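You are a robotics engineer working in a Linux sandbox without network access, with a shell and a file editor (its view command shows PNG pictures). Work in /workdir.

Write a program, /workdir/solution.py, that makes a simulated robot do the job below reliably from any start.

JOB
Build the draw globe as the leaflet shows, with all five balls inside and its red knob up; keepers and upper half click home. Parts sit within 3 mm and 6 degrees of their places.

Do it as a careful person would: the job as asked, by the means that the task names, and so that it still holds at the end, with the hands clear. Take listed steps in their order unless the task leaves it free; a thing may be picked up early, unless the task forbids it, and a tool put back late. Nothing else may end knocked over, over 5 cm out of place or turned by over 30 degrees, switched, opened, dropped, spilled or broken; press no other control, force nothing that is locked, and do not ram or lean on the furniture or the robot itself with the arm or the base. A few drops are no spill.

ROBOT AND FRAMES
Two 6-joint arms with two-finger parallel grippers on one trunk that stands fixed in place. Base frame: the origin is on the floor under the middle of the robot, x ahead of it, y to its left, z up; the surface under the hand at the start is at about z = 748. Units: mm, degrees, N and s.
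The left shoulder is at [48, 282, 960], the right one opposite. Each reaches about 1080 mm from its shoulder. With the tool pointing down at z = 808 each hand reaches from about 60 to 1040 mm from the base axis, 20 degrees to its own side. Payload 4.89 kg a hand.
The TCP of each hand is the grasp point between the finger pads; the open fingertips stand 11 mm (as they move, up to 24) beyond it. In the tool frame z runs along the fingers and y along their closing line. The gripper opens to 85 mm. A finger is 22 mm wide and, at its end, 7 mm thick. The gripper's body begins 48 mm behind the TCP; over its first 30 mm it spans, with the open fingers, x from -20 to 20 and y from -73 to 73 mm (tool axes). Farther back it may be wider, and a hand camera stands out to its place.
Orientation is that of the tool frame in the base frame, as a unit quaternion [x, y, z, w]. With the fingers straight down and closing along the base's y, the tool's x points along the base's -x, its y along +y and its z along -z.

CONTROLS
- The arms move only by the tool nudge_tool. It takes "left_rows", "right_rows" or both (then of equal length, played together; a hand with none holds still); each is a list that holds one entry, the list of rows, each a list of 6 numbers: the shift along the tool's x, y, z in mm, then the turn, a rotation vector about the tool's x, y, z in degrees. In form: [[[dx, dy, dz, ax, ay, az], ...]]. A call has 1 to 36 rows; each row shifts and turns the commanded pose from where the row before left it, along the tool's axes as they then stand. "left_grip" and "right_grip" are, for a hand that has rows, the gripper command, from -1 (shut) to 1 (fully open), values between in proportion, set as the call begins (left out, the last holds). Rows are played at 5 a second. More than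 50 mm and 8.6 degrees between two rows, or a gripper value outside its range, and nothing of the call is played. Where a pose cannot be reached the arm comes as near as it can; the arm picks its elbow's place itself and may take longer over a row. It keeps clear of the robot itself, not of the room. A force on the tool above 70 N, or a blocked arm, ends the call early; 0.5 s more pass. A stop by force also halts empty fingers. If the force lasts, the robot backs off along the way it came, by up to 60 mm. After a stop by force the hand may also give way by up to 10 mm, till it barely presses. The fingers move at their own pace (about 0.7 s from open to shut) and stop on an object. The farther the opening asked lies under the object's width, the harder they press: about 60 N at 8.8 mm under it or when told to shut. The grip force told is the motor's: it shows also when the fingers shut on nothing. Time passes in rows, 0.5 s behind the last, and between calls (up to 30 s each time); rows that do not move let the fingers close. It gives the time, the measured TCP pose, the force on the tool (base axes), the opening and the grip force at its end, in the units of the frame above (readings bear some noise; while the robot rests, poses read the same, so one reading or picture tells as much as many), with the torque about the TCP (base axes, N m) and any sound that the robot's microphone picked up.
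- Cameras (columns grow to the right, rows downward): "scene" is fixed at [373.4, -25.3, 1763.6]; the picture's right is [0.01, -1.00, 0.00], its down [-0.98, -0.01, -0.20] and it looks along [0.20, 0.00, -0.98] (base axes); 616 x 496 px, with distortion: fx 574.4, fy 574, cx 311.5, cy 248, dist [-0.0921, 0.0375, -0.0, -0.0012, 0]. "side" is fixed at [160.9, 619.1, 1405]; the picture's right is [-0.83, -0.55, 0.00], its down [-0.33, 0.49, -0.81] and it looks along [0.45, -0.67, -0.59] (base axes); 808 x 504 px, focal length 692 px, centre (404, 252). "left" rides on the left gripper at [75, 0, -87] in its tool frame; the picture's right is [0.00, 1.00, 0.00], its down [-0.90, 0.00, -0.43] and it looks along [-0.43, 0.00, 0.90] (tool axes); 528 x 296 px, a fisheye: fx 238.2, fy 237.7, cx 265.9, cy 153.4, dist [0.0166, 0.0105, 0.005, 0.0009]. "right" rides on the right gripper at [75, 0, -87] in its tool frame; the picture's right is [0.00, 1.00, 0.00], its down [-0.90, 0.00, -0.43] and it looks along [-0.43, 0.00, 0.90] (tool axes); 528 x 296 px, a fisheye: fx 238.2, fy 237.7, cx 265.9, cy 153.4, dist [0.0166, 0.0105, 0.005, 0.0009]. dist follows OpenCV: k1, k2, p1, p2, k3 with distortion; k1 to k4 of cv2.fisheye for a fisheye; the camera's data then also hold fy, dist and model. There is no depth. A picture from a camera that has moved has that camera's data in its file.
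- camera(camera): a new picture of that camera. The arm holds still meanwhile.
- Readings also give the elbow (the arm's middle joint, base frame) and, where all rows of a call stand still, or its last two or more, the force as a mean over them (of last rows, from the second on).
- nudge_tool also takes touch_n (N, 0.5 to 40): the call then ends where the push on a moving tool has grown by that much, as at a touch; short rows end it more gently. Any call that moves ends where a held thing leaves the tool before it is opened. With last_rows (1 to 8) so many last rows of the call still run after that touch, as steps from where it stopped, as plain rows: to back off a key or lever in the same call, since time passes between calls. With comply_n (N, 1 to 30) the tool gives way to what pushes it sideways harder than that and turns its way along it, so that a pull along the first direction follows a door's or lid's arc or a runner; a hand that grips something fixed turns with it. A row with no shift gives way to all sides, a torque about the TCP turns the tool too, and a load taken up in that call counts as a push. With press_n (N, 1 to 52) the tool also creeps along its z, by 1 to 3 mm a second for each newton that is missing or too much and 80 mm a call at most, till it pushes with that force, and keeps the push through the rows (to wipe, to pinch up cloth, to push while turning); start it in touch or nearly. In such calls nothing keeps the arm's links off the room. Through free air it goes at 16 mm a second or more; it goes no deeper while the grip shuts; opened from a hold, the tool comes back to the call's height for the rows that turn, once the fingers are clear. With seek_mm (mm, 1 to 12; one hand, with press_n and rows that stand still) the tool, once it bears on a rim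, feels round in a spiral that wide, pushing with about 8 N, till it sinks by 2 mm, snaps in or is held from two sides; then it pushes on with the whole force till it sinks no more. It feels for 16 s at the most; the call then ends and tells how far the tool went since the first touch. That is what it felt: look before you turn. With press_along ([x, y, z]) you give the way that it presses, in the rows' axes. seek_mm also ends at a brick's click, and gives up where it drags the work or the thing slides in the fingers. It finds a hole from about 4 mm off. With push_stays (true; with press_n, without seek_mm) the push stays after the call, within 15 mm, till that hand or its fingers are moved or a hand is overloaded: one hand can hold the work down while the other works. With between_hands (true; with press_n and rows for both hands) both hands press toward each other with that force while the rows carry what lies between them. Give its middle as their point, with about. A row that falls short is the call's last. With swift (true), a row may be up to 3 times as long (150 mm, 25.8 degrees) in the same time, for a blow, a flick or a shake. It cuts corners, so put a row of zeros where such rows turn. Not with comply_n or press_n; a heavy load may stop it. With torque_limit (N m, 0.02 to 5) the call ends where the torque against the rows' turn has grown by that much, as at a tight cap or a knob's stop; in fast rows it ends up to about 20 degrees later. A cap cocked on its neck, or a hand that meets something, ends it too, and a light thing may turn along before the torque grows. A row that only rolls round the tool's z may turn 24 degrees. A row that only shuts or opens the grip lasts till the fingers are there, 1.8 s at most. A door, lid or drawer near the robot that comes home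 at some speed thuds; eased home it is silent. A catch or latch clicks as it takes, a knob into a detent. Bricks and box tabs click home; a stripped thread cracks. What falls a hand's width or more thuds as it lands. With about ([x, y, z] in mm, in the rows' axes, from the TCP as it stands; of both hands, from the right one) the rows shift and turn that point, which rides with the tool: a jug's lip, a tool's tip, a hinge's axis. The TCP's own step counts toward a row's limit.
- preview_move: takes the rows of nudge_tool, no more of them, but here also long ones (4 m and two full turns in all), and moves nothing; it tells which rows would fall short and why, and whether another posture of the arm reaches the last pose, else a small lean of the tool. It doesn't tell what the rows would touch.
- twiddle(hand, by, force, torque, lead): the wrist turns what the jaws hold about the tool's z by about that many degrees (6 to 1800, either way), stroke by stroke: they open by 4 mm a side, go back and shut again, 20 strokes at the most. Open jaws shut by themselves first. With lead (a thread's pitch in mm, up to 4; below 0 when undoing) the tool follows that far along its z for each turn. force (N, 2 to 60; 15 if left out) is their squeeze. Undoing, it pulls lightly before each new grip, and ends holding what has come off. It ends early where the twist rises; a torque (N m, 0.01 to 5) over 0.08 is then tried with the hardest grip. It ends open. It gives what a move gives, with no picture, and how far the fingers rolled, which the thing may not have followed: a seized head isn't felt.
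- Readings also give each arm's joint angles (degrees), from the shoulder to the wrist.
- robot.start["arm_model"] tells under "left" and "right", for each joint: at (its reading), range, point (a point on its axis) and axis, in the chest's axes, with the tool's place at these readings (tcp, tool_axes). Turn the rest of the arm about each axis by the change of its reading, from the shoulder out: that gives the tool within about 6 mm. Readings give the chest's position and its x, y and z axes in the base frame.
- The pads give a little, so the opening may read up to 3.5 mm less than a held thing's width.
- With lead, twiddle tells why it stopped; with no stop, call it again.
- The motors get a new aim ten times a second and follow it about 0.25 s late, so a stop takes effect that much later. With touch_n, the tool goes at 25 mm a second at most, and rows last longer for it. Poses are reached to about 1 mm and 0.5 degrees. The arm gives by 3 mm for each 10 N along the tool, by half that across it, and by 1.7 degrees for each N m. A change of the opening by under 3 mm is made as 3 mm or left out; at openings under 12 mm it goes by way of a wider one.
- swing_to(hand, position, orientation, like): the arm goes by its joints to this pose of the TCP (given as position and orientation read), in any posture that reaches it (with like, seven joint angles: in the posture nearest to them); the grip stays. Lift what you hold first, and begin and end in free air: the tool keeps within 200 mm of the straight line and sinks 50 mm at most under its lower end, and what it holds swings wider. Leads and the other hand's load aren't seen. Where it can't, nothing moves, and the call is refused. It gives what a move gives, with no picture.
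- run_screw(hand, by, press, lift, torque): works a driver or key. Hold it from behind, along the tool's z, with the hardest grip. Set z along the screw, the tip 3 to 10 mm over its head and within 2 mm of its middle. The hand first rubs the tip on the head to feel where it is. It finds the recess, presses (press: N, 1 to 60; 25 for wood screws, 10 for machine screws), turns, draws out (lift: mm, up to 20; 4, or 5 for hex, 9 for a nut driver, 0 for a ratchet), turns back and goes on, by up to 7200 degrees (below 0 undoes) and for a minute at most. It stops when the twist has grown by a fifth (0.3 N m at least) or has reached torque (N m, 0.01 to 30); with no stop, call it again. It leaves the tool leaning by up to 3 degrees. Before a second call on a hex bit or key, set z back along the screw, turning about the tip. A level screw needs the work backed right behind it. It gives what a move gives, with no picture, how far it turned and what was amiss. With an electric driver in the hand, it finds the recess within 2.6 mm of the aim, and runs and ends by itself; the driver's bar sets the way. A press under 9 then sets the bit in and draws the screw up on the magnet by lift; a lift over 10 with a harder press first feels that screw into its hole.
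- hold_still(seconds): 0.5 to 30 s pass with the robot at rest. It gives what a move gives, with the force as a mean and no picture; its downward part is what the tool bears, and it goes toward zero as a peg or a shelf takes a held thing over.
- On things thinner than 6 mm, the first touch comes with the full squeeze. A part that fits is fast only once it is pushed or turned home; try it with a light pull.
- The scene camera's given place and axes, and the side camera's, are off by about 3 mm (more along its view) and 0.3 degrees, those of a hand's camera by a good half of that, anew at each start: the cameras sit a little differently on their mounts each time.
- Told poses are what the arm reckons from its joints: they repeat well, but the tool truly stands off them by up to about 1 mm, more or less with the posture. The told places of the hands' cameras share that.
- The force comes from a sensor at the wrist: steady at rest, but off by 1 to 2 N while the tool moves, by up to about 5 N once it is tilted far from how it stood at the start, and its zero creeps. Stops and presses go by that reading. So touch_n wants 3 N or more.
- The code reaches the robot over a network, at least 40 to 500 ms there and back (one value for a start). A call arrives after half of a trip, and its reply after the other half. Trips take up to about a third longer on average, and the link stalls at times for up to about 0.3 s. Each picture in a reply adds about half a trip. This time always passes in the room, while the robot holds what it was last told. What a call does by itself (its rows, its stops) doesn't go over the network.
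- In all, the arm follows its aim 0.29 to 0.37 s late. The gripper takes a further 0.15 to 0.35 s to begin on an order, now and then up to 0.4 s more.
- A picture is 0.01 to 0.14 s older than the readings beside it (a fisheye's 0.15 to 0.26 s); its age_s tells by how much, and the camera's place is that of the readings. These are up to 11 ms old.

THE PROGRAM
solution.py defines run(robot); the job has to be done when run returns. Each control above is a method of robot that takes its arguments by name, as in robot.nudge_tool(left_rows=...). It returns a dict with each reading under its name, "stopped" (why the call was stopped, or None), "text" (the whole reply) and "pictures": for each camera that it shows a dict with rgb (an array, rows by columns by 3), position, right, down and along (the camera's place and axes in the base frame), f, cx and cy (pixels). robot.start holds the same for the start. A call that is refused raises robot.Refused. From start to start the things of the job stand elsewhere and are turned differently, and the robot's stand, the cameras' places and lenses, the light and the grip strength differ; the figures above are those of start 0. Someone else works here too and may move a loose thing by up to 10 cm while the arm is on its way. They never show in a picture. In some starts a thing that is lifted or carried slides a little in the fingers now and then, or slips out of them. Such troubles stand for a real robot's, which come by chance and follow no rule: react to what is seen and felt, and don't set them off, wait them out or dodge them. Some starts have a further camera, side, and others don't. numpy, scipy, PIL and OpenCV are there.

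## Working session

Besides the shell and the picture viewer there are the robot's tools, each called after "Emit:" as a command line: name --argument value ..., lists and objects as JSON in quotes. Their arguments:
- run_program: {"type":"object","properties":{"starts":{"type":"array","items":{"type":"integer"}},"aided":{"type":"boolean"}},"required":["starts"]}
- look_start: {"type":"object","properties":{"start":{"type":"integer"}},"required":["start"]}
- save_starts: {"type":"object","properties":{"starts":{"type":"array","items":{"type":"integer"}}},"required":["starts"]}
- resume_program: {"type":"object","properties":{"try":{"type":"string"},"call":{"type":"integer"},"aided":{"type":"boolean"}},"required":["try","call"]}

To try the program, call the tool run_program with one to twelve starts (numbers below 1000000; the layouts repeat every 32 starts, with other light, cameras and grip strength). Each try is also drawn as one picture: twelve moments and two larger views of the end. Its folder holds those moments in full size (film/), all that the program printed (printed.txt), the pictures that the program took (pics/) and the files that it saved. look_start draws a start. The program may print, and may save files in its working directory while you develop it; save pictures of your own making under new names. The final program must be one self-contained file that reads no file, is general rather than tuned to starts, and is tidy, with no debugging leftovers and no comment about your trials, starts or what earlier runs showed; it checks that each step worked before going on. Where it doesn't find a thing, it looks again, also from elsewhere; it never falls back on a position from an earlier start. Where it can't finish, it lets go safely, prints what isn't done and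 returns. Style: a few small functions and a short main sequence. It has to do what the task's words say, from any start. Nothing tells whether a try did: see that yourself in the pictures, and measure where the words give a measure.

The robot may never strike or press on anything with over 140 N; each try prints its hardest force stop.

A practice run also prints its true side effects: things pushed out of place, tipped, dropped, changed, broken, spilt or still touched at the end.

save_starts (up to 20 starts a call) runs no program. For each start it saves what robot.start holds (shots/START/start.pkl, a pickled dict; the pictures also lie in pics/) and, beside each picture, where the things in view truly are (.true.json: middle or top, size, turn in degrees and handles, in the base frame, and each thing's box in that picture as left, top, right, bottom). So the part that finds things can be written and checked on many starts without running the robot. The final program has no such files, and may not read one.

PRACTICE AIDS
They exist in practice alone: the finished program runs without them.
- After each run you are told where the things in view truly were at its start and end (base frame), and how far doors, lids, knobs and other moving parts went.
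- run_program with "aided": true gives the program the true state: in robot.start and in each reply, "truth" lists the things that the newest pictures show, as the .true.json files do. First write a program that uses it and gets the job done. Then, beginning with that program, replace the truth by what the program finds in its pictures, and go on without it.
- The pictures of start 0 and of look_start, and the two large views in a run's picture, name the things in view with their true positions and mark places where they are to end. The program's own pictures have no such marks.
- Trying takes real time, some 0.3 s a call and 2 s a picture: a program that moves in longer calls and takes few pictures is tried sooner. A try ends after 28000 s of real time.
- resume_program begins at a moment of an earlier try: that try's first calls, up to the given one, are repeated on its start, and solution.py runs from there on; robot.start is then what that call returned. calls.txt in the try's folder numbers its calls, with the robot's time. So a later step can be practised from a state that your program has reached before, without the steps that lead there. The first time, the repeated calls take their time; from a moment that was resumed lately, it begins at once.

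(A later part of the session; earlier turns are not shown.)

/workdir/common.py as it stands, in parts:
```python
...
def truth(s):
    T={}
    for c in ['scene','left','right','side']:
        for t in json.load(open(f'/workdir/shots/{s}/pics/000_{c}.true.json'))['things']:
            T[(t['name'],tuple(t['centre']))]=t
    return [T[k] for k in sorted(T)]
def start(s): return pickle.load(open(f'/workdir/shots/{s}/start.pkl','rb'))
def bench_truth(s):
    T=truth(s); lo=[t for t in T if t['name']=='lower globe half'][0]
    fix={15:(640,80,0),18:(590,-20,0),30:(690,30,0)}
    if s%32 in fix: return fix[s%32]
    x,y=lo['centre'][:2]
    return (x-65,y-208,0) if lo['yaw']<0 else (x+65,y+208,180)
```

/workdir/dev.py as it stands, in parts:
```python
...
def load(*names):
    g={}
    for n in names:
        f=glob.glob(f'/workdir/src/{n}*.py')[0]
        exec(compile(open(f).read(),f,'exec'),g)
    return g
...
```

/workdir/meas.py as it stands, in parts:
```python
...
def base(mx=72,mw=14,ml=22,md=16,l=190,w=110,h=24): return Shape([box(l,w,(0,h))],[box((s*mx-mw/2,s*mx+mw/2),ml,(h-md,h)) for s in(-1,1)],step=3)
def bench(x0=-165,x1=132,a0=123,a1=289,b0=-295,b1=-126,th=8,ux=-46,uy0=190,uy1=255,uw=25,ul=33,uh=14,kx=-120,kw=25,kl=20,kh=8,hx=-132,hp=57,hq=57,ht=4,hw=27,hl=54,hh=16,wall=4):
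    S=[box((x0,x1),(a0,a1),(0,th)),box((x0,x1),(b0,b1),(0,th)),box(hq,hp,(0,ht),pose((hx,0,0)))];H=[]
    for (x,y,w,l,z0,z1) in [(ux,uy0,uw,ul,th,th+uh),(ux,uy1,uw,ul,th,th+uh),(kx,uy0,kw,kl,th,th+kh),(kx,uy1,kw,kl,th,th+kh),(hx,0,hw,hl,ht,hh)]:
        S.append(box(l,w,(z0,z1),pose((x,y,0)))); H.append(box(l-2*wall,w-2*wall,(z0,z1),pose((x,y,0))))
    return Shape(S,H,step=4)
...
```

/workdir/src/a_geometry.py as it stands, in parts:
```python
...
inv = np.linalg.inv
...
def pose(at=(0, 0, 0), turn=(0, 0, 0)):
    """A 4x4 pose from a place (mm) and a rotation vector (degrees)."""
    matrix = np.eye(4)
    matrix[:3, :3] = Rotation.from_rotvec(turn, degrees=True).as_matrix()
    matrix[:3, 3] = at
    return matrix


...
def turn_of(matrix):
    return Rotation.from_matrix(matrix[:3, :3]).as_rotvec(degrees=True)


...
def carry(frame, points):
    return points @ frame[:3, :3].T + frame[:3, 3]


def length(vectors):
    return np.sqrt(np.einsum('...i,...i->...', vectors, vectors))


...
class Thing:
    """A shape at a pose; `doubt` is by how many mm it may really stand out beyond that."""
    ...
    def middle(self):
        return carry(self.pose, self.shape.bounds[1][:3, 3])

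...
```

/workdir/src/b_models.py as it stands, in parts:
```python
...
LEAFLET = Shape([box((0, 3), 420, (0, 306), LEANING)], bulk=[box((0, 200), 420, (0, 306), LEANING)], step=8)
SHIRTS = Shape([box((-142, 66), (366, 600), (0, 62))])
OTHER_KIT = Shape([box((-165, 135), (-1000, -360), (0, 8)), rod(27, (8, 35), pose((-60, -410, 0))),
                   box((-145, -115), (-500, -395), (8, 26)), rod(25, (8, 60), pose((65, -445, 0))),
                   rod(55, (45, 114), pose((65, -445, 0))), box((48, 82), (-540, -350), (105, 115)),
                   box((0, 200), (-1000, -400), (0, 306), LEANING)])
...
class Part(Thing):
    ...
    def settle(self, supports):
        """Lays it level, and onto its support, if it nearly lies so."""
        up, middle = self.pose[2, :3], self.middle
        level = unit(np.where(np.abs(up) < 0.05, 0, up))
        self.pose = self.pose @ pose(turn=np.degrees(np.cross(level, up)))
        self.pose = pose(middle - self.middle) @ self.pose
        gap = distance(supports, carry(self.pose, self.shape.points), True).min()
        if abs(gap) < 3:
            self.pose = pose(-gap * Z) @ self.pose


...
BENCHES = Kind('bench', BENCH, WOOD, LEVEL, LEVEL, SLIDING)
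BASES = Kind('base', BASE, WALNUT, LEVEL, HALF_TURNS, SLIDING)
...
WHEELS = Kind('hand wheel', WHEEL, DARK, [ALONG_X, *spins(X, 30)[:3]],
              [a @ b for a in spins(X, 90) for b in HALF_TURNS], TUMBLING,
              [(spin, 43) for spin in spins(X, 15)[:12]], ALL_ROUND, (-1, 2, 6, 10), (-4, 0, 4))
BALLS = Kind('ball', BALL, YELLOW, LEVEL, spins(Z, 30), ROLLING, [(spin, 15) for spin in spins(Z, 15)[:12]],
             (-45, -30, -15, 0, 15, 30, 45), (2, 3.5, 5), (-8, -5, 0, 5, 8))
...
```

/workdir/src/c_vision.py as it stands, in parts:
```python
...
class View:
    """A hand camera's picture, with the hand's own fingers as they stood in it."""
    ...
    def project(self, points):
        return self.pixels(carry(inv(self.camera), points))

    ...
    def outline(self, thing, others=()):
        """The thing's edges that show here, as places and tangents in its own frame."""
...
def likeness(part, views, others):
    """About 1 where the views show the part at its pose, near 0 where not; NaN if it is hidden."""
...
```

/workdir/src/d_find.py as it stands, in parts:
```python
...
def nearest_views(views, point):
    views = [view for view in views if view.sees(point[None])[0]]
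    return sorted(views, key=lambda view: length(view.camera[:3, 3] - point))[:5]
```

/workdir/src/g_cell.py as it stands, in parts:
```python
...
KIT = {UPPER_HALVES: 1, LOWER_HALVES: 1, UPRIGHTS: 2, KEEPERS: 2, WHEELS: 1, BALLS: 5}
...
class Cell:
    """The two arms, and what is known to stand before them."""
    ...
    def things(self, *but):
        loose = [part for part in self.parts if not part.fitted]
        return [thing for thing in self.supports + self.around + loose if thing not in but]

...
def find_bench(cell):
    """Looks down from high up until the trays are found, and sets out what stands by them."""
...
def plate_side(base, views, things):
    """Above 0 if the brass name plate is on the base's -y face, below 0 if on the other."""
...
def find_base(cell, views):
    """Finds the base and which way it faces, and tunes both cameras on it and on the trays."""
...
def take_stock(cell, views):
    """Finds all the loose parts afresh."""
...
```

```bash
cd /workdir && cat src/g_*.py src/h_*.py
```

```text
# ------------------------------------------------------------------ keeping track of the scene

KIT = {UPPER_HALVES: 1, LOWER_HALVES: 1, UPRIGHTS: 2, KEEPERS: 2, WHEELS: 1, BALLS: 5}
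SURVEY = [(-30, 280, 90), (-30, 90, 90), (60, 60, 15), (60, 250, 15),
          (-90, 250, -15), (-90, 60, -15), (-30, 200, -90), (-30, 40, -90)]
SURE, LIKELY = 0.8, 0.55


def hand_down(at, yaw=0, tilt=0):
    return pose(at, yaw * Z) @ DOWN @ turned(Y, tilt)


def gaze(point, reach, yaw, tilt):
    """The tool pose that puts the point in the middle of its camera's picture."""
    return hand_down(point, yaw, tilt) @ pose(turn=turn_of(CAMERA_MOUNT)) @ pose(-reach * Z) @ inv(CAMERA_MOUNT)


class Cell:
    """The two arms, and what is known to stand before them."""

    def __init__(self, robot):
        self.arms = Arm(robot, 'left'), Arm(robot, 'right')
        self.table = Thing(TABLE, pose((450, 0, TABLE_HEIGHT)))
        self.bench = self.base = None
        self.around, self.parts = [], []

    def loose(self, kind):
        return [part for part in self.parts if part.kind is kind and not part.fitted]

    def fitted(self, kind):
        return [part for part in self.parts if part.kind is kind and part.fitted]

    @property
    def globe(self):
        """The base and the parts that are built onto it."""
        return [part for part in self.parts if part.fitted and part.kind is not BALLS]

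    @property
    def supports(self):
        return [thing for thing in (self.table, self.bench, *self.globe) if thing]

    @property
    def overhead(self):
        """The layer in which a loose part might stand unseen."""
        height = 100 if len(self.fitted(UPRIGHTS)) == 2 else 140
        return Thing(Shape([box(4000, 4000, (0, height))]), pose(TABLE_HEIGHT * Z), 3)

    def things(self, *but):
        loose = [part for part in self.parts if not part.fitted]
        return [thing for thing in self.supports + self.around + loose if thing not in but]

    def evidence(self, views, region, step, *but):
        backdrop = [thing for thing in self.things(self.table, *but) if thing.shape is not SHIRTS]
        return Evidence(views, region, step, [thing for thing in self.supports if thing not in but], backdrop)

    def go(self, arm, goal):
        if not arm.play(arm.route(goal, self.things(arm.load), self.overhead)):
            arm.play([])
            raise Trouble(f'the {arm.name} arm was stopped on its way')

    def park(self, arm):
        goal = hand_down((480, 560 * arm.side, 1120))
        if length(arm.tool[:3, 3] - goal[:3, 3]) > 20:
            self.go(arm, goal)

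    def make_way(self, arm):
        self.park(self.arms[self.arms[0] is arm])

    def look_at(self, arm, point, yaws, reach=240, at=None):
        """Pictures of a point from about these directions, taken with the hand overhead."""
        self.make_way(arm)
        spin, tilt, back = np.array(list(itertools.product(range(-90, 91, 15), (0, -15, 15), (0, 30, 60, 100)))).T
        things, views = self.things(arm.load), []
        for yaw in yaws:
            tools = np.array([gaze(point, *choice) for choice in zip(reach + back, yaw + spin, tilt)])
            rays = point + np.linspace(0.12, 0.9, 25)[:, None, None] * (tools @ CAMERA_MOUNT)[:, :3, 3] \
                - np.linspace(0.12, 0.9, 25)[:, None, None] * point
            hidden = (distance(self.things(arm.load, at), rays) < 6).any(0)
            cost = (spin / 45) ** 2 + np.abs(tilt) / 30 + back / 60 + 2 * hidden + arm.strain(tools)
            self.go(arm, tools[np.argmin(cost + 30 * arm.risk(tools, things + [self.overhead]))])
            views.append(arm.look())
        return views


def find_bench(cell):
    """Looks down from high up until the trays are found, and sets out what stands by them."""
    views = []
    for ahead in 560, 700, 450:
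        for arm in cell.arms:
            arm.shift((1100 - arm.tool[2, 3]) * Z, 40, gap=85)
            arm.move(hand_down((ahead, 260 * arm.side, 1100)), 40)
            views.append(arm.look())
        region = box((300, 1050), 1300, (TABLE_HEIGHT - 8, TABLE_HEIGHT + 32))
        bench, like = cell.evidence(views, region, 4).find(BENCHES, [], 4)
        if like > LIKELY:
            cell.bench, cell.table.pose, bench.doubt = bench, bench.pose, 1
            leaflets = [Thing(LEAFLET, bench.pose @ pose(y * Y), 4) for y in range(-81, 82, 3)]
            cell.around = [Thing(SHIRTS, bench.pose, 4), Thing(OTHER_KIT, bench.pose, 3),
                           max(leaflets, key=lambda leaflet: edge_share(leaflet, views))]
            return views
    raise Trouble('the bench with the kit was not found')


def survey(cell):
    """Pictures of the whole bench, from slightly other places each time."""
    views, spin = [], np.random.uniform(-12, 12)
    for arm in cell.arms:
        side = arm.side * np.sign(cell.bench.pose[1, 1])
        for x, y, yaw in SURVEY:
            views += cell.look_at(arm, carry(cell.bench.pose, np.array([x, y * side, 0])), [yaw * arm.side + spin], 300)
    return views


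def plate_side(base, views, things):
    """Above 0 if the brass name plate is on the base's -y face, below 0 if on the other."""
    lead = 0
    for side in -1, 1:
        facing = [view for view in views if side * unit(carry(inv(base.pose), view.camera[:3, 3]) - 55 * side * Y)[1] > 0.25]
        plate, blank = (colour_at(carry(base.pose, np.array([(x, 55.3 * side, z) for x in xs for z in (9, 12, 15)])),
                                  WOOD, facing, things) for xs in (range(-40, 41, 4), (-85, -75, -65, 65, 75, 85)))
        if len(plate) > 40 and len(blank) > 8:
            lead -= side * (np.mean(plate) - np.mean(blank) - 0.3)
    return lead


def find_base(cell, views):
    """Finds the base and which way it faces, and tunes both cameras on it and on the trays."""
    for _ in range(3):
        base, like = cell.evidence(views, box((-210, 170), 600, (-8, 32), cell.bench.pose), 4).find(BASES, [], 3)
        lead = plate_side(base, views, [base, *cell.things()])
        if like > LIKELY and abs(lead) > 0.15:
            break
        views += survey(cell)
    else:
        raise Trouble('the base, or its name plate, was not found')
    base.pose, base.fitted, base.doubt = base.pose @ turned(Z, 180 * (lead < 0)), True, 1
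    cell.base, cell.parts = base, [base]
    refine([cell.bench], views, [base], SLIDING)
    for arm in cell.arms:
        calibrate(arm, [view for view in views if view.arm is arm], [cell.bench, base])
    refine([base], views, [], SLIDING)


def take_stock(cell, views):
    """Finds all the loose parts afresh."""
    cell.parts = [part for part in cell.parts if part.fitted]
    evidence = cell.evidence(views, box((-216, 220), (-420, 420), (-7.5, 135), cell.bench.pose), 3)
    for kind, count in KIT.items():
        for _ in range(count - len(cell.fitted(kind))):
            part, like = evidence.find(kind, cell.things())
            if like > LIKELY / 2:
                cell.parts.append(part)
                evidence.explain(part)


def relocate(cell, part, views):
    """Fits a loose part to new views, searching round its place if need be; gives its likeness."""
    others = cell.things(part)
    refine([part], views, others, part.kind.slack)
    part.settle(cell.supports)
    like = np.nan_to_num(likeness(part, views, others))
    for reach, step in (part.kind.size + 130, 3), (part.kind.size + 15, 1 + part.kind.size / 40):
        if like > SURE:
            break
        region = box(2 * reach, 2 * reach, (-7.5, min(150, part.middle[2] - TABLE_HEIGHT + reach)),
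                     pose((*part.middle[:2], TABLE_HEIGHT)))
        found, found_like = cell.evidence(views, region, step, part).find(part.kind, others)
        if found_like > max(like, LIKELY / 2):
            part.pose, like = found.pose, found_like
    return like


def inspect(cell, arm, part):
    """Looks closely at a loose part and checks on its neighbours, any of which may have been moved."""
    for _ in range(3):
        point = part.middle
        views = cell.look_at(arm, point, (100 * arm.side, 0, -100 * arm.side), at=part)
        for other in [other for other in cell.parts if not other.fitted and other is not part]:
            if length(other.middle - point) < 170 and likeness(other, views, cell.things()) < LIKELY:
                if relocate(cell, other, views) < LIKELY:
                    cell.parts.remove(other)
        if relocate(cell, part, views) < LIKELY and length(part.middle - point) < 25:
            break
        if length(part.middle - point) < 25:
            return views
    cell.parts.remove(part)
    raise Trouble('it is not where it was')


# ------------------------------------------------------------------ handling a part

IN_HAND = (1, 0.2, 1, 0.4, 2, 0.4)


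def seats_for(cell, kind):
    """The free places for a part of this kind, and the direction from which it comes onto them."""
    base = cell.base.pose
    uprights = [upright.pose for upright in cell.fitted(UPRIGHTS)]
    if kind is UPRIGHTS:
        seats = [base @ pose((x, 0, 6.2)) for x in (-73, 73)]
    elif kind is KEEPERS:
        seats = [upright @ pose(124 * Z) for upright in uprights]
    elif kind is LOWER_HALVES:
        one, other = (carry(upright, 104 * Z) for upright in uprights)
        seats = [pose((one + other) / 2, Z * np.degrees(np.arctan2(*(other - one)[1::-1])))]
    else:
        lower = cell.fitted(LOWER_HALVES)[0].pose
        if kind is WHEELS:
            outward = np.sign(lower[:3, 0] @ base[:3, 0])
            return [lower @ pose(90.5 * outward * X)], outward * lower[:3, 0]
        return [pose(carry(lower, -18 * Z)) if kind is BALLS else lower], Z
    return [seat for seat in seats if all(kind.apart(seat, part.pose)[0] > 30 for part in cell.fitted(kind))], Z


def resting_places(cell, part):
    """Poses in which the part could be laid down on its broad side, flat and clear of the rest."""
    rest = part.kind.rests[-1]
    drop = carry(rest, part.shape.points)[:, 2].min()
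    spots = carry(cell.bench.pose, np.array(list(itertools.product(range(-150, 91, 20), range(-330, 331, 20), (0, 8)))))
    things, places = cell.things(part), []
    for spot in sorted(spots, key=lambda spot: length(spot - part.middle)):
        seats = [pose(spot - drop * Z) @ spin @ rest for spin in spins(Z, 45)]
        for seat in seats:
            points = carry(seat, part.shape.points)
            feet = points[points[:, 2] < spot[2] + 0.5]
            if (distance(things, feet - Z).max() < 0 < distance(things, points + Z, True).min()
                    and distance(things, points + 22 * Z, True).min() > 20):
                places.append(seat)
        if len(places) >= 24:
            break
    return places


def choose_grasp(cell, parts, seats, entry):
    """The first good grasp on one of the parts, nearer arm first, or else the best there is."""
    grasps = []
    for arm, part in sorted(itertools.product(cell.arms, parts), key=lambda pair: -pair[0].side * pair[1].middle[1]):
        grasps.append(best_grasp(arm, part, seats, entry, cell.things(part)))
        if grasps[-1].cost < GOOD:
            break
    return min(grasps, key=lambda grasp: grasp.cost)


def clear_of(arm, part, tool, gap):
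    """The tool pose drawn back from the part till the fingers are well clear of it."""
    ways = [pose(rise * way_in(tool)) @ tool for rise in range(35, 150, 10)]
    return ways[np.argmax(np.r_[arm.risk(ways[:-1], [part], gap) < 0.03, True])]


def pick_up(cell, grasp, views):
    _, arm, part, grip, width, _ = grasp
    cell.make_way(arm)
    arm.set_gap(width + PLAY)
    cell.go(arm, clear_of(arm, part, part.pose @ grip, width + PLAY))
    view, others = arm.look(), cell.things(part)
    refine([part], views + [view], others, part.kind.slack)
    part.settle(cell.supports)
    if likeness(part, [view], others) < LIKELY / 2:
        raise Trouble('it was moved')
    arm.move(clear_of(arm, part, part.pose @ grip, width + PLAY), settle=0)
    arm.move(part.pose @ grip, 8, touch_n=6)
    if length((inv(arm.tool) @ part.pose @ grip)[:3, 3]) > 3:
        raise Trouble('the fingers met something')
    arm.set_gap(0)
    if not -4 < arm.gap - width < 2.5:
        raise Trouble('the fingers did not close on it as planned')
    error = inv(arm.look().tool) @ part.pose @ grip
    arm.load, arm.hold = part, pose(error[:3, 3] * (1, 0, 1), turn_of(error) * Y) @ inv(grip)
    arm.shift(30 * Z)


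def check_hold(arm, view, things):
    """Sees how the part sits in the fingers, as it may have slid."""
    part = arm.load
    refine([part], [view], things, IN_HAND, view.tool @ pose(15 * Z))
    arm.hold = inv(view.tool) @ part.pose
    if likeness(part, [view], things) < LIKELY / 2:
        raise Trouble('it slid in the fingers')


def lower_onto(arm, seat, entry):
    """Moves the held part in till it touches; tells how far short of its seat it stands."""
    arm.move(pose(STANDOFF * entry) @ seat @ inv(arm.hold), settle=0)
    arm.move(pose(-entry) @ seat @ inv(arm.hold), 4, touch_n=5)
    return (arm.load.pose - seat)[:3, 3] @ entry


def let_go(arm):
    part, arm.load, gap = arm.load, None, arm.gap + PLAY
    arm.set_gap(gap)
    arm.move(clear_of(arm, part, arm.tool, gap), 10, touch_n=10)


def lay_down(cell, arm, seat):
    cell.go(arm, pose(STANDOFF * Z) @ seat @ inv(arm.hold))
    lower_onto(arm, pose(-3 * Z) @ seat, Z)
    let_go(arm)


def insert(cell, arm, seat, entry):
    """Carries the held part to its seat, lines it up by sight and moves it in."""
    part, on_base = arm.load, inv(cell.base.pose) @ seat
    cell.go(arm, pose(STANDOFF * entry) @ seat @ inv(arm.hold))
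    for sideways in 0, 0, 1.2, -1.2:
        view = arm.look()
        check_hold(arm, view, cell.things(part))
        refine(cell.globe, [view], cell.things(), (1.5, 1.5, 1, 0.2, 0.2, 0.5), pose(seat[:3, 3]))
        if likeness(cell.base, [view], cell.things()) < LIKELY:
            raise Trouble('the base is not where it was')
        seat = cell.base.pose @ on_base
        aim = pose(sideways * unit(np.cross(entry, arm.tool[:3, 1]))) @ seat
        if lower_onto(arm, aim, entry) < 3.5:
            return seat
        arm.move(pose(STANDOFF * entry) @ aim @ inv(arm.hold), 8)
    raise Trouble('it does not go in')


def press_home(arm, forces):
    for force in forces:
        if not arm.clicked:
            arm.press(force, -Z)


def tap_home(cell, arm, part):
    """Presses a keeper down with the shut fingertips."""
    arm.set_gap(0)
    tools = np.array([hand_down(carry(part.pose, 6 * Z) + fingertip(0) * Z) @ spin for spin in spins(Z, 30)])
    tool = tools[np.argmin(arm.strain(tools) + 10 * arm.risk(tools, cell.things(part)))]
    cell.go(arm, pose(15 * Z) @ tool)
    arm.move(pose(-3 * Z) @ tool, 4, touch_n=5)
    press_home(arm, (30, 42, 52))
    arm.shift(25 * Z)


def check_globe(cell, arm, point):
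    """Looks at the globe as it stands and fits its parts anew."""
    views = cell.look_at(arm, point, (60 * arm.side, -60 * arm.side), at=cell.globe[-1])
    refine(cell.globe, views, cell.things(), SLIDING)
    for part in cell.globe[1:]:
        refine([part], views, cell.things(), (1.5, 1.5, 1, 1.5, 1.5, 1.5))
    return views


def fit_one(cell, kind):
    """Fetches one part of this kind and fits it; or lays it down so that this can be done."""
    if not cell.loose(kind):
        take_stock(cell, survey(cell))
    if not cell.loose(kind):
        raise Trouble('it was not found')
    seats, entry = seats_for(cell, kind)
    _, arm, part, *_ = choose_grasp(cell, cell.loose(kind), seats, entry)
    views = inspect(cell, arm, part)
    grasp = choose_grasp(cell, [part], seats, entry)
    if grasp.cost >= HOPELESS:
        grasp = choose_grasp(cell, [part], resting_places(cell, part), Z)
        if grasp.cost >= HOPELESS:
            raise Trouble('there is no room to grasp it')
        pick_up(cell, grasp, views)
        return lay_down(cell, grasp.arm, grasp.seat)

    arm = grasp.arm
    pick_up(cell, grasp, views)
    arm.clicked = False
    on_base = inv(cell.base.pose) @ grasp.seat
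    insert(cell, arm, grasp.seat, entry)
    press_home(arm, {UPRIGHTS: [10], KEEPERS: [15, 25], UPPER_HALVES: [25, 40, 52]}.get(kind, []))
    let_go(arm)
    part.fitted, part.pose = True, cell.base.pose @ on_base
    if kind is KEEPERS and not arm.clicked:
        tap_home(cell, arm, part)
    if kind is not BALLS:
        views = check_globe(cell, arm, part.middle)
        if (likeness(part, views, cell.things()) < LIKELY
                or (kind.apart(part.pose, cell.base.pose @ on_base) > (3, 6)).any()):
            part.fitted = False
            raise Trouble('it does not sit right')


def recover(cell):
    """Lays down what a hand still holds, and brings the hands up clear."""
    for arm in cell.arms:
        if arm.load:
            arm.shift(STANDOFF * Z, touch_n=15)
            seats = np.array([seat @ twin for seat in resting_places(cell, arm.load) for twin in HALF_TURNS])
            _, index = best_seat(arm, seats @ inv(arm.hold), arm.gap, Z, cell.things(arm.load))
            lay_down(cell, arm, seats[index])
        elif arm.tool[2, 3] < TABLE_HEIGHT + 200:
            arm.set_gap(min(85, arm.gap + PLAY * (arm.reading[f'{arm.name}_gripper_force'] > 10)))
            arm.shift(50 * way_in(arm.tool), touch_n=15)


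def build(cell):
    views = find_bench(cell) + survey(cell)
    find_base(cell, views)
    take_stock(cell, views)
    for kind in UPRIGHTS, LOWER_HALVES, KEEPERS, WHEELS, BALLS, UPPER_HALVES:
        tries = 0
        while len(cell.fitted(kind)) < KIT[kind]:
            tries += 1
            if tries > KIT[kind] + 6:
                raise Trouble(f'a {kind.name} could not be fitted')
            try:
                fit_one(cell, kind)
            except Trouble as trouble:
                print(f'{kind.name}: {trouble}')
                recover(cell)


def run(robot):
    cell = Cell(robot)
    try:
        build(cell)
        print('The draw globe is built.')
    except Trouble as trouble:
        missing = [kind.name for kind, count in KIT.items() if len(cell.fitted(kind)) < count]
        print(f'Stopped, as {trouble}. Not fitted: {", ".join(missing)}.')
    for arm in cell.arms:
        cell.park(arm)
```

```bash
cd /workdir && cat common.py dev.py sv.py t5.py t6.py t9.py par.sh mock.py build.sh; ls exp runs | head -100
```

```text
import json,pickle,cv2,numpy as np
def truth(s):
    T={}
    for c in ['scene','left','right','side']:
        for t in json.load(open(f'/workdir/shots/{s}/pics/000_{c}.true.json'))['things']:
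            T[(t['name'],tuple(t['centre']))]=t
    return [T[k] for k in sorted(T)]
def start(s): return pickle.load(open(f'/workdir/shots/{s}/start.pkl','rb'))
def bench_truth(s):
    T=truth(s); lo=[t for t in T if t['name']=='lower globe half'][0]
    fix={15:(640,80,0),18:(590,-20,0),30:(690,30,0)}
    if s%32 in fix: return fix[s%32]
    x,y=lo['centre'][:2]
    return (x-65,y-208,0) if lo['yaw']<0 else (x+65,y+208,180)
import json,glob,os,cv2,numpy as np
def load(*names):
    g={}
    for n in names:
        f=glob.glob(f'/workdir/src/{n}*.py')[0]
        exec(compile(open(f).read(),f,'exec'),g)
    return g
def pic(path):
    p=json.load(open(path[:-4]+'.json')); p['rgb']=cv2.imread(path)[:,:,::-1].copy()
    for k in('position','right','down','along'): p[k]=np.array(p[k])
    return p
import pickle,numpy as np,cv2,common,glob
SETS=[1,3,5,8,9,14,15,16,17,21,24,27]
def log(s): return pickle.load(open(glob.glob(f'/workdir/runs/*_start{s}/log.pkl')[-1],'rb'))
from dev import *; from sv import *; import sys,time,types
g=load('a_','b_','c_','d_'); globals().update(g)
np.set_printoptions(precision=2,suppress=True,linewidth=220)
FLAT=(5,5,1e-3,1e-3,1e-3,2)
def setup(s,verbose=False):
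    L=log(s); A={n:types.SimpleNamespace(mount=CAMERA_MOUNT,gap=85,offset=np.zeros(3)) for n in('left','right')}
    V=[View(p,A[n]) for t,n,p,gap in L]; O=V[:2]
    E=Evidence(O,box((300,1050),1300,(736,768)),4)
    C=[]
    for w in E.guesses(BENCHES,2):
        for flip in np.eye(4),pose((-30,0,0),180*Z):
            t=Thing(BENCH,w@flip); t.pose[2,3]=740; refine(t,O,[],FLAT); C.append((edge_share(t,O),t))
    bench=max(C,key=lambda c:c[0])[1]
    E=Evidence(V,box((-210,170),500,(-4,32),bench.pose),4); D=[]
    for w in E.guesses(BASES,3):
        t=Thing(BASE,w); t.pose[2,3]=740; refine(t,V,[],FLAT); D.append((edge_share(t,V),t))
    base=max(D,key=lambda c:c[0])[1]
    t0=time.time(); refine(bench,V,[base],FLAT); [calibrate(a,[v for v in V if v.arm is a],[bench,base]) for a in A.values()]; refine(base,V,[],FLAT)
    bt=[t for t in common.truth(s) if t['name']=='draw globe base'][0]
    if verbose:
        print(s,np.array([c[0] for c in C]),np.array([c[0] for c in D]),'bench',bench.pose[:3,3]-[*common.bench_truth(s)[:2],740],turn_of(bench.pose)[2].round(1),'base',base.pose[:3,3]+12*Z-bt['centre'],((turn_of(base.pose)[2]-bt['yaw']+90)%180-90).round(1),edge_share(bench,V).round(2),edge_share(base,V).round(2),f'{time.time()-t0:.1f}')
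        print('      ',*[np.r_[a.mount[:3,3]-CAMERA_MOUNT[:3,3],turn_of(inv(CAMERA_MOUNT)@a.mount),a.offset] for a in A.values()])
    return V,bench,base,A
if __name__=='__main__':
    for s in map(int,sys.argv[1:]) if sys.argv[1:] else SETS:
        V,bench,base,A=setup(s,True); pickle.dump((bench.pose,base.pose,A),open(f'/tmp/cal{s}.pkl','wb'))
from t5 import *
def cached(s):
    bp,sp,A=pickle.load(open(f'/tmp/cal{s}.pkl','rb'))
    return [View(p,A[n]) for t,n,p,gap in log(s)],Thing(BENCH,bp),Thing(BASE,sp),A
def draw(v,things,k=1.5,cols=((0,255,0),(255,0,255),(255,255,0),(0,0,255))):
    im=cv2.resize(v.rgb[:,:,::-1].clip(0,255).astype(np.uint8),None,fx=k,fy=k,interpolation=cv2.INTER_CUBIC)
    for i,t in enumerate(things):
        e=v.outline(t,things)
        for p in v.project(carry(t.pose,e[:,0])): im[min(int((p[1]+.5)*k),len(im)-1),int((p[0]+.5)*k)]=cols[i%len(cols)]
    return im
from t6 import *
NAME={'upright':'forked upright','keeper':'axle keeper','hand wheel':'hand wheel','ball':'number ball','lower half':'lower globe half','upper half':'upper globe half'}
def terr(s,p,off):
    c=carry(p.pose,p.shape.bounds[1][:3,3]); T=[t for t in common.truth(s) if t['name']==NAME[p.kind.name]]
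    t=min(T,key=lambda t:length(t['centre']-c)); tilt=np.degrees(np.arccos(p.pose[2,2].clip(-1,1)))
    if p.kind is WHEELS: tilt=np.degrees(np.arcsin(abs(p.pose[2,0].clip(-1,1))))
    return c-off-t['centre'],tilt-t['tilt']
if __name__=='__main__':
  for s in map(int,sys.argv[1:]) if sys.argv[1:] else SETS:
    V,bench,base,A=cached(s); B=bench.pose; t0=time.time()
    off=B[:3,3]-[*common.bench_truth(s)[:2],740]
    c=[Thing(LEAFLET,B@pose(y*Y)) for y in range(-60,61,3)]; lf=max(c,key=lambda t:edge_share(t,V))
    known=[Thing(TABLE,B),bench,base,lf,Thing(OTHER_KIT,B)]
    E=Evidence(V,box((-216,200),(-420,420),(-7.5,135),B),3,known[:3],known[1:])
    print('\n',s,f'{time.time()-t0:.0f}s',end=' ')
    for kind,n in (UPRIGHTS,2),(KEEPERS,2),(WHEELS,1):
        out=[]
        for i in range(n+1):
            p,m=E.find(kind,known); d,dt=terr(s,p,off)
            bad=length(d[:2])>4 or abs(dt)>8 and kind is not BALLS
            out.append(f"{'x:' if i==n else ''}{m*100:.0f}"+(f" BAD{d.round(0)}{dt:.0f}@{(inv(B)@p.pose)[:3,3].round()}" if i<n and bad else ''))
            if i<n: known.append(p); E.explain(p)
        print(kind.name[:3],*out,end=' | ')
#!/bin/bash
# par.sh script args... : splits args over two processes
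s=$1; shift; a=(); b=(); i=0
for x in "$@"; do if (( i++ % 2 )); then b+=($x); else a+=($x); fi; done
export OMP_NUM_THREADS=1 OPENBLAS_NUM_THREADS=1
python $s ${a[@]} > /tmp/par_a.txt 2>&1 &
python $s ${b[@]} > /tmp/par_b.txt 2>&1
wait; cat /tmp/par_a.txt /tmp/par_b.txt
"""kinematic stand-in: python mock.py START  (runs solution.py, pictures are dummies)"""
import sys,os,copy,runpy,numpy as np,common
from scipy.spatial.transform import Rotation as Ro
class Mock:
    Refused=type('Refused',(Exception,),{})
    def __init__(s,n,g):
        s.start=common.start(n); s.r={k:v for k,v in s.start.items() if k!='pictures'}; s.g=g; s.calls=0; s.rows=0
        s.T={h:g['pose'](s.r[h+'_position'],Ro.from_quat(s.r[h+'_orientation']).as_rotvec(degrees=True)) for h in('left','right')}
    def nudge_tool(s,**k):
        s.calls+=1
        for h in s.T:
            for row in k.get(h+'_rows',[[]])[0]:
                assert np.linalg.norm(row[:3])<=50 and np.linalg.norm(row[3:])<=8.6,row
                s.T[h]=s.T[h]@s.g['pose'](row[:3],np.array(row[3:])); s.rows+=1
            s.r[h+'_position']=s.T[h][:3,3].tolist(); s.r[h+'_orientation']=Ro.from_matrix(s.T[h][:3,:3]).as_quat().tolist()
            if h+'_grip' in k: s.r[h+'_finger_gap']=42.5*(k[h+'_grip']+1)
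        return dict(s.r,stopped=None)
    def camera(s,camera):
        p=dict(s.start['pictures'][camera]); C=s.T[camera]@s.g['CAMERA_MOUNT']
        for i,k in enumerate(('right','down','along','position')): p[k]=C[:3,i]
        print('  look',camera,s.T[camera][:3,3].round(),s.T[camera][:3,2].round(2),s.T[camera][:3,0].round(2))
        return {'pictures':{camera:p}}
if __name__=='__main__':
    for n in map(int,sys.argv[1:]):
        d=f'/tmp/m_start{n}'; os.makedirs(d,exist_ok=True); os.chdir(d)
        g=runpy.run_path('/workdir/solution.py'); m=Mock(n,g); g['run'](m); print(n,'ok',m.calls,m.rows)
#!/bin/sh
# usage: build.sh [snippet ...]   (snippets from exp/ are appended)
cd /workdir
cat src/*.py > solution.py
for f in "$@"; do cat exp/$f.py >> solution.py; done
python -c "import ast;ast.parse(open('/workdir/solution.py').read())" && wc -l solution.py
exp:
collect.py
e1.py
e2.py
e3.py
e4.py
e5.py
e6.py
util.py

runs:
003_start0
004_start12
005_start12
006_start12
007_start12
008_start12
009_start12
010_start12
011_start12
012_start12
013_start12
014_start12
015_start0
015_start1
015_start14
015_start16
015_start2
015_start3
015_start4
015_start5
015_start6
015_start7
015_start8
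015_start9
016_start1
016_start14
016_start15
016_start16
016_start17
016_start21
016_start24
016_start27
016_start3
016_start5
016_start8
016_start9
```

View /workdir/start0/pics/000_side.png

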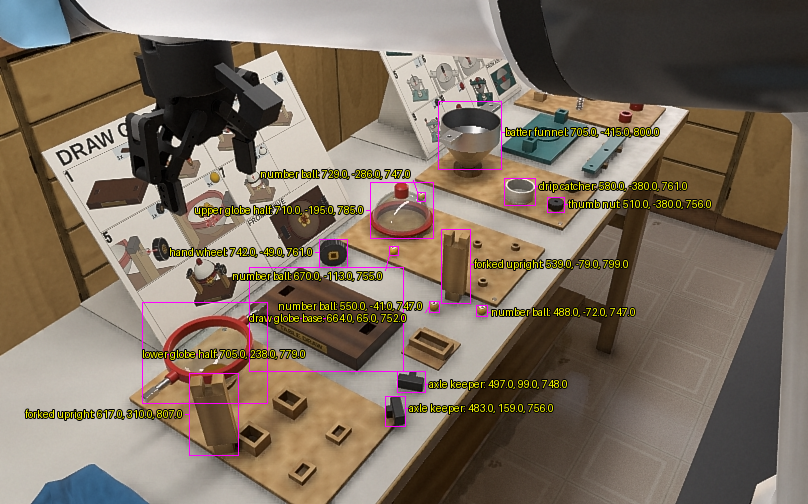

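```bash
cd /workdir && cat exp/collect.py && cat > o1.py <<'EOF'
"""offline: saved survey sets -> bench, base, stock; caches the cell's poses in /tmp/cell{s}.pkl"""
from dev import *; from sv import *; import sys,time,types
g=load('a_','b_','c_','d_','e_','f_','g_','h_'); globals().update(g)
np.set_printoptions(precision=2,suppress=True,linewidth=220)
NAME={'base':'draw globe base','upright':'forked upright','keeper':'axle keeper','hand wheel':'hand wheel','ball':'number ball','lower half':'lower globe half','upper half':'upper globe half'}
def terr(s,p,off):
    c=p.middle; T=[t for t in common.truth(s) if t['name']==NAME[p.kind.name]]
    t=min(T,key=lambda t:length(t['centre']-c)); tilt=np.degrees(np.arccos(p.pose[2,2].clip(-1,1)))
    if p.kind is WHEELS: tilt=np.degrees(np.arcsin(abs(p.pose[2,0].clip(-1,1))))
    return c-off-t['centre'],tilt-t['tilt'],t
def make(s):
    robot=types.SimpleNamespace(start=common.start(s)); cell=Cell(robot)
    A={a.name:a for a in cell.arms}
    return cell,[View(p,A[n]) for t,n,p,gap in log(s)]
def setup(s):
    cell,V=make(s); it=iter(V[:2]*3)
    for a in cell.arms: a.shift=a.move=lambda *a,**k:True; a.look=lambda:next(it)
    t0=time.time(); find_bench(cell); t1=time.time()
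    g['survey']=lambda cell:print('SURVEY AGAIN') or []
    find_base(cell,V); t2=time.time(); take_stock(cell,V); t3=time.time()
    off=cell.bench.pose[:3,3]-[*common.bench_truth(s)[:2],740]
    bt=[t for t in common.truth(s) if t['name']=='draw globe base'][0]
    print(s,f'{t1-t0:.0f} {t2-t1:.0f} {t3-t2:.0f}s off',off,'base yaw err',((turn_of(cell.base.pose)[2]-bt['yaw']+180)%360-180).round(1),'lead',round(plate_side(cell.base,V,cell.things()),2))
    out=[]
    for p in cell.parts:
        d,dt,t=terr(s,p,off); bad=length(d[:2])>4 or abs(dt)>8 and p.kind is not BALLS
        out.append(f"{p.kind.name[:3]} {likeness(p,nearest_views(V,p.middle),cell.things())*100:.0f}"+(f" BAD{d.round(0)}{dt:.0f}" if bad else ''))
    print('    ',' | '.join(out))
    pickle.dump(dict(bench=cell.bench.pose,around=[t.pose for t in cell.around],parts=[(p.kind.name,p.pose) for p in cell.parts],arms=[(a.mount,a.offset) for a in cell.arms]),open(f'/tmp/cell{s}.pkl','wb'))
def cached(s):
    cell,V=make(s); d=pickle.load(open(f'/tmp/cell{s}.pkl','rb')); K={k.name:k for k in [*KIT,BASES]}
    cell.bench=Part(BENCHES,d['bench']); cell.bench.doubt=1; cell.table.pose=d['bench']
    cell.around=[Thing(sh,w,db) for sh,w,db in zip((SHIRTS,OTHER_KIT,LEAFLET),d['around'],(4,3,4))]
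    cell.parts=[Part(K[n],w) for n,w in d['parts']]; cell.base=cell.parts[0]; cell.base.fitted=True; cell.base.doubt=1
    for a,(m,o) in zip(cell.arms,d['arms']): a.mount,a.offset=m,o
    return cell,V
if __name__=='__main__':
    for s in map(int,sys.argv[1:]) if sys.argv[1:] else SETS: setup(s)
EOF
time ./par.sh o1.py 1 3 5 8 9 14 15 16 17 21 24 27
```

```text
def viewpoint(arm, point, yaw, reach, things):
    tools = np.array([gaze(point, reach + back, yaw + spin, tilt) for spin in range(-90, 91, 15) for tilt in (0, -15, 15) for back in (0, 30, 60)])
    cost = np.array([(spin / 45) ** 2 + abs(tilt) / 30 + back / 60 for spin in range(-90, 91, 15) for tilt in (0, -15, 15) for back in (0, 30, 60)])
    cost = cost + arm.strain(tools) + 30 * arm.risk(tools, things)
    return tools[np.argmin(cost)]

def run(robot):
    import sys; sys.path.insert(0, '/workdir')
    import os, common
    s = int(os.getcwd().split('start')[-1]); bx, by, byaw = common.bench_truth(s % 32)
    bt = [t for t in common.truth(s % 32) if t['name'] == 'draw globe base'][0]
    B = pose((bx, by, 740), byaw * Z)
    fixed = [Thing(TABLE, B), Thing(BENCH, B), Thing(LEAFLET, B, 5), Thing(SHIRTS, B, 5), Thing(OTHER_KIT, B, 5)]
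    over = Thing(Shape([box(2000, 2000, (0, 140))]), B, 3)
    A = Arm(robot, 'left'), Arm(robot, 'right'); log = []
    def shot(a, tag): log.append((tag, a.name, robot.camera(camera=a.name)['pictures'][a.name], a.gap)); a.note(log[-1][2])
    for a in A:
        go(a, down((560, 260 * a.side, 1100)), 1100); shot(a, 'over')
    for a, o in (A[::-1], A):
        goto(o, down((480, 560 * o.side, 1120)), fixed, over)
        k = 1 if byaw == 0 else -1
        for i, (x, y) in enumerate([(-90, 280), (50, 280), (50, 95), (-90, 95)]):
            p = carry(B, np.array([x, y * a.side * k, 0.]))
            goto(a, viewpoint(a, p, 20 * (-1) ** i, 300, fixed + [over]), fixed, over); shot(a, 'survey')
        base = pose((*bt['centre'][:2], 740), bt['yaw'] * Z)
        for side in -1, 1:
            p = carry(base, np.array([0, 55 * side, 12.]))
            goto(a, viewpoint(a, p, bt['yaw'] - 90 * side, 290, fixed + [over]), fixed, over); shot(a, 'base')
    pickle.dump(log, open('log.pkl', 'wb'))
/workdir/src/b_models.py:113: RuntimeWarning: invalid value encountered in arccos
  return np.array([shift, np.degrees(np.arccos(min(1, (trace - 1) / 2)))])
1 3 5 42s off [-3.76 -1.22  3.87] base yaw err -0.0 lead 0.98
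     bas 148 | upp 107 | low 112 | upr 105 | upr 111 | kee 96 | kee nan BAD[-228. -119.   10.]4 | han 121 | bal 91 | bal 92 | bal 91 | bal 85 | bal 79
5 3 5 40s off [-0.9  -1.44  3.73] base yaw err -0.0 lead 0.94
     bas 143 | upp 114 | low 112 | upr 121 | upr 112 | kee 113 | kee 103 | han 129 | bal 114 | bal 112 | bal 101 | bal 99 | bal 93
9 3 5 43s off [ 0.56 -1.37  3.72] base yaw err -0.1 lead 0.89
     bas 138 | upp 108 | low 120 | upr 119 | upr 110 | kee 85 BAD[-3.  7. -1.]-18 | kee 91 | han 126 | bal 96 | bal 100 | bal 96 | bal 85 | bal 84
15 3 4 40s off [-2.3  -1.97  3.85] base yaw err -0.0 lead 1.0
     bas 144 | upp 113 | low 99 | upr 124 | upr 121 | kee 97 | kee 97 | han 128 | bal 134 | bal 98 | bal 93 | bal 90 | bal 85
17 3 4 39s off [-1.97  0.12  3.54] base yaw err 0.2 lead 1.0
     bas 146 | upp 117 | low 126 | upr 110 | upr 94 | kee 97 | kee 108 | han 136 | bal 132 | bal 108 | bal 98 | bal 92 BAD[-2. -4. -2.]-17 | bal 108
24 3 4 39s off [-2.14 -0.99  3.64] base yaw err -0.2 lead 0.99
     bas 141 | upp 112 | low 120 | upr 125 | upr 111 | kee 113 | kee 96 | han 120 | bal 110 | bal 110 | bal 105 | bal 107 | bal 117
/workdir/src/b_models.py:113: RuntimeWarning: invalid value encountered in arccos
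  return np.array([shift, np.degrees(np.arccos(min(1, (trace - 1) / 2)))])
3 3 5 39s off [-1.85 -2.96  3.64] base yaw err 0.0 lead 0.99
     bas 135 | upp 107 | low 99 | upr 115 | upr 102 | kee 99 | kee 94 | han 101 | bal 110 | bal 100 | bal 85 | bal 101 | bal 86
8 3 5 41s off [-1.68 -0.66  3.81] base yaw err 0.1 lead 0.86
     bas 140 | upp 108 | low 107 | upr 105 | upr 95 | kee 95 | kee 98 | han 115 | bal 133 | bal 85 | bal 83 | bal 79 | bal 100 BAD[208. 127.  15.]-171
14 2 4 45s off [-3.27  1.97  3.96] base yaw err 0.0 lead 1.0
     bas 152 | upp 114 | low 131 | upr 112 | upr 106 | kee 105 | kee 92 | han 121 | bal 112 | bal 105 | bal 104 | bal 98 | bal 97
16 2 4 42s off [-4.32 -0.8   3.54] base yaw err 0.2 lead 1.0
     bas 142 | upp 105 | low 126 | upr 107 | upr 98 | kee 110 | kee 107 | han 111 | bal 103 | bal 101 | bal 85 | bal 87 | bal 79
21 3 5 39s off [ 0.19 -0.69  3.7 ] base yaw err 0.0 lead 0.88
     bas 143 | upp 111 | low 111 | upr 113 | upr 101 | kee 93 | kee 91 | han 126 | bal 104 | bal 98 | bal 93 | bal 93 | bal 83
27 3 4 39s off [ 0.3  -2.26  3.69] base yaw err 0.0 lead 0.97
     bas 138 | upp 109 | low 117 | upr 117 | upr 106 | kee 102 | kee 93 | han 125 | bal 117 | bal 104 | bal 104 | bal 106 | bal 97
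real	4m56.800s
user	9m15.879s
sys	0m27.276s
```

```bash
cd /workdir && python - <<'EOF'
import re
p='src/b_models.py'; s=open(p).read()
s=s.replace("        if abs(gap) < 3:\n","        if abs(gap) < 2 + self.kind.size / 20:\n")
s=s.replace("np.degrees(np.arccos(min(1, (trace - 1) / 2)))","np.degrees(np.arccos(np.clip((trace - 1) / 2, -1, 1)))")
open(p,'w').write(s)
EOF
cat > o2.py <<'EOF'
from o1 import *
def draw(v,things,k=1.5,cols=((0,255,0),(255,0,255),(255,255,0),(0,0,255))):
    im=cv2.resize(v.rgb[:,:,::-1].clip(0,255).astype(np.uint8),None,fx=k,fy=k,interpolation=cv2.INTER_CUBIC)
    for i,t in enumerate(things):
        e=v.outline(t,things)
        for p in v.project(carry(t.pose,e[:,0])): im[min(int((p[1]+.5)*k),len(im)-1),int((p[0]+.5)*k)]=cols[i%len(cols)]
    return im
def crops(views,part,r=45,k=3):
    out=[]
    for v in views:
        im=draw(v,[part],k); c=((v.project(part.middle[None])[0]+.5)*k).astype(int); R=r*k
        im=np.pad(im,((R,R),(R,R),(0,0))); out.append(im[c[1]:c[1]+2*R,c[0]:c[0]+2*R] if 0<=c[1]<len(im)-2*R and 0<=c[0]<im.shape[1]-2*R else np.zeros((2*R,2*R,3),np.uint8))
    return np.hstack(out+[np.zeros_like(out[0])]*(5-len(out)))
if __name__=='__main__':
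    rows=[]
    for s,i in (1,6),(8,12):
        cell,V=cached(s); p=cell.parts[i]; print(p.kind.name,(inv(cell.bench.pose)@p.pose)[:3,3])
        rows.append(crops(nearest_views(V,p.middle),p))
    cv2.imwrite('v/a.png',np.vstack(rows))
EOF
python o2.py; time ./par.sh o1.py 1 8
```

```text
keeper [-124.45  -83.95   17.35]
ball [ 58.05 210.02  22.5 ]
1 3 4 38s off [-2.96 -0.94 -0.  ] base yaw err -0.0 lead 0.97
     bas 148 | upp 108 | low 112 | upr 110 | upr 103 | kee 96 | kee 99 | han 123 | bal 91 | bal 92 | bal 91 | bal 85 | bal 79
8 3 4 38s off [-1.07 -1.51 -0.  ] base yaw err 0.1 lead 0.87
     bas 140 | upp 108 | low 108 | upr 105 | upr 95 | kee 95 | kee 98 | han 116 | bal 134 | bal 85 | bal 81 | bal 79 | bal 78
real	0m46.800s
user	1m27.400s
sys	0m4.682s
```

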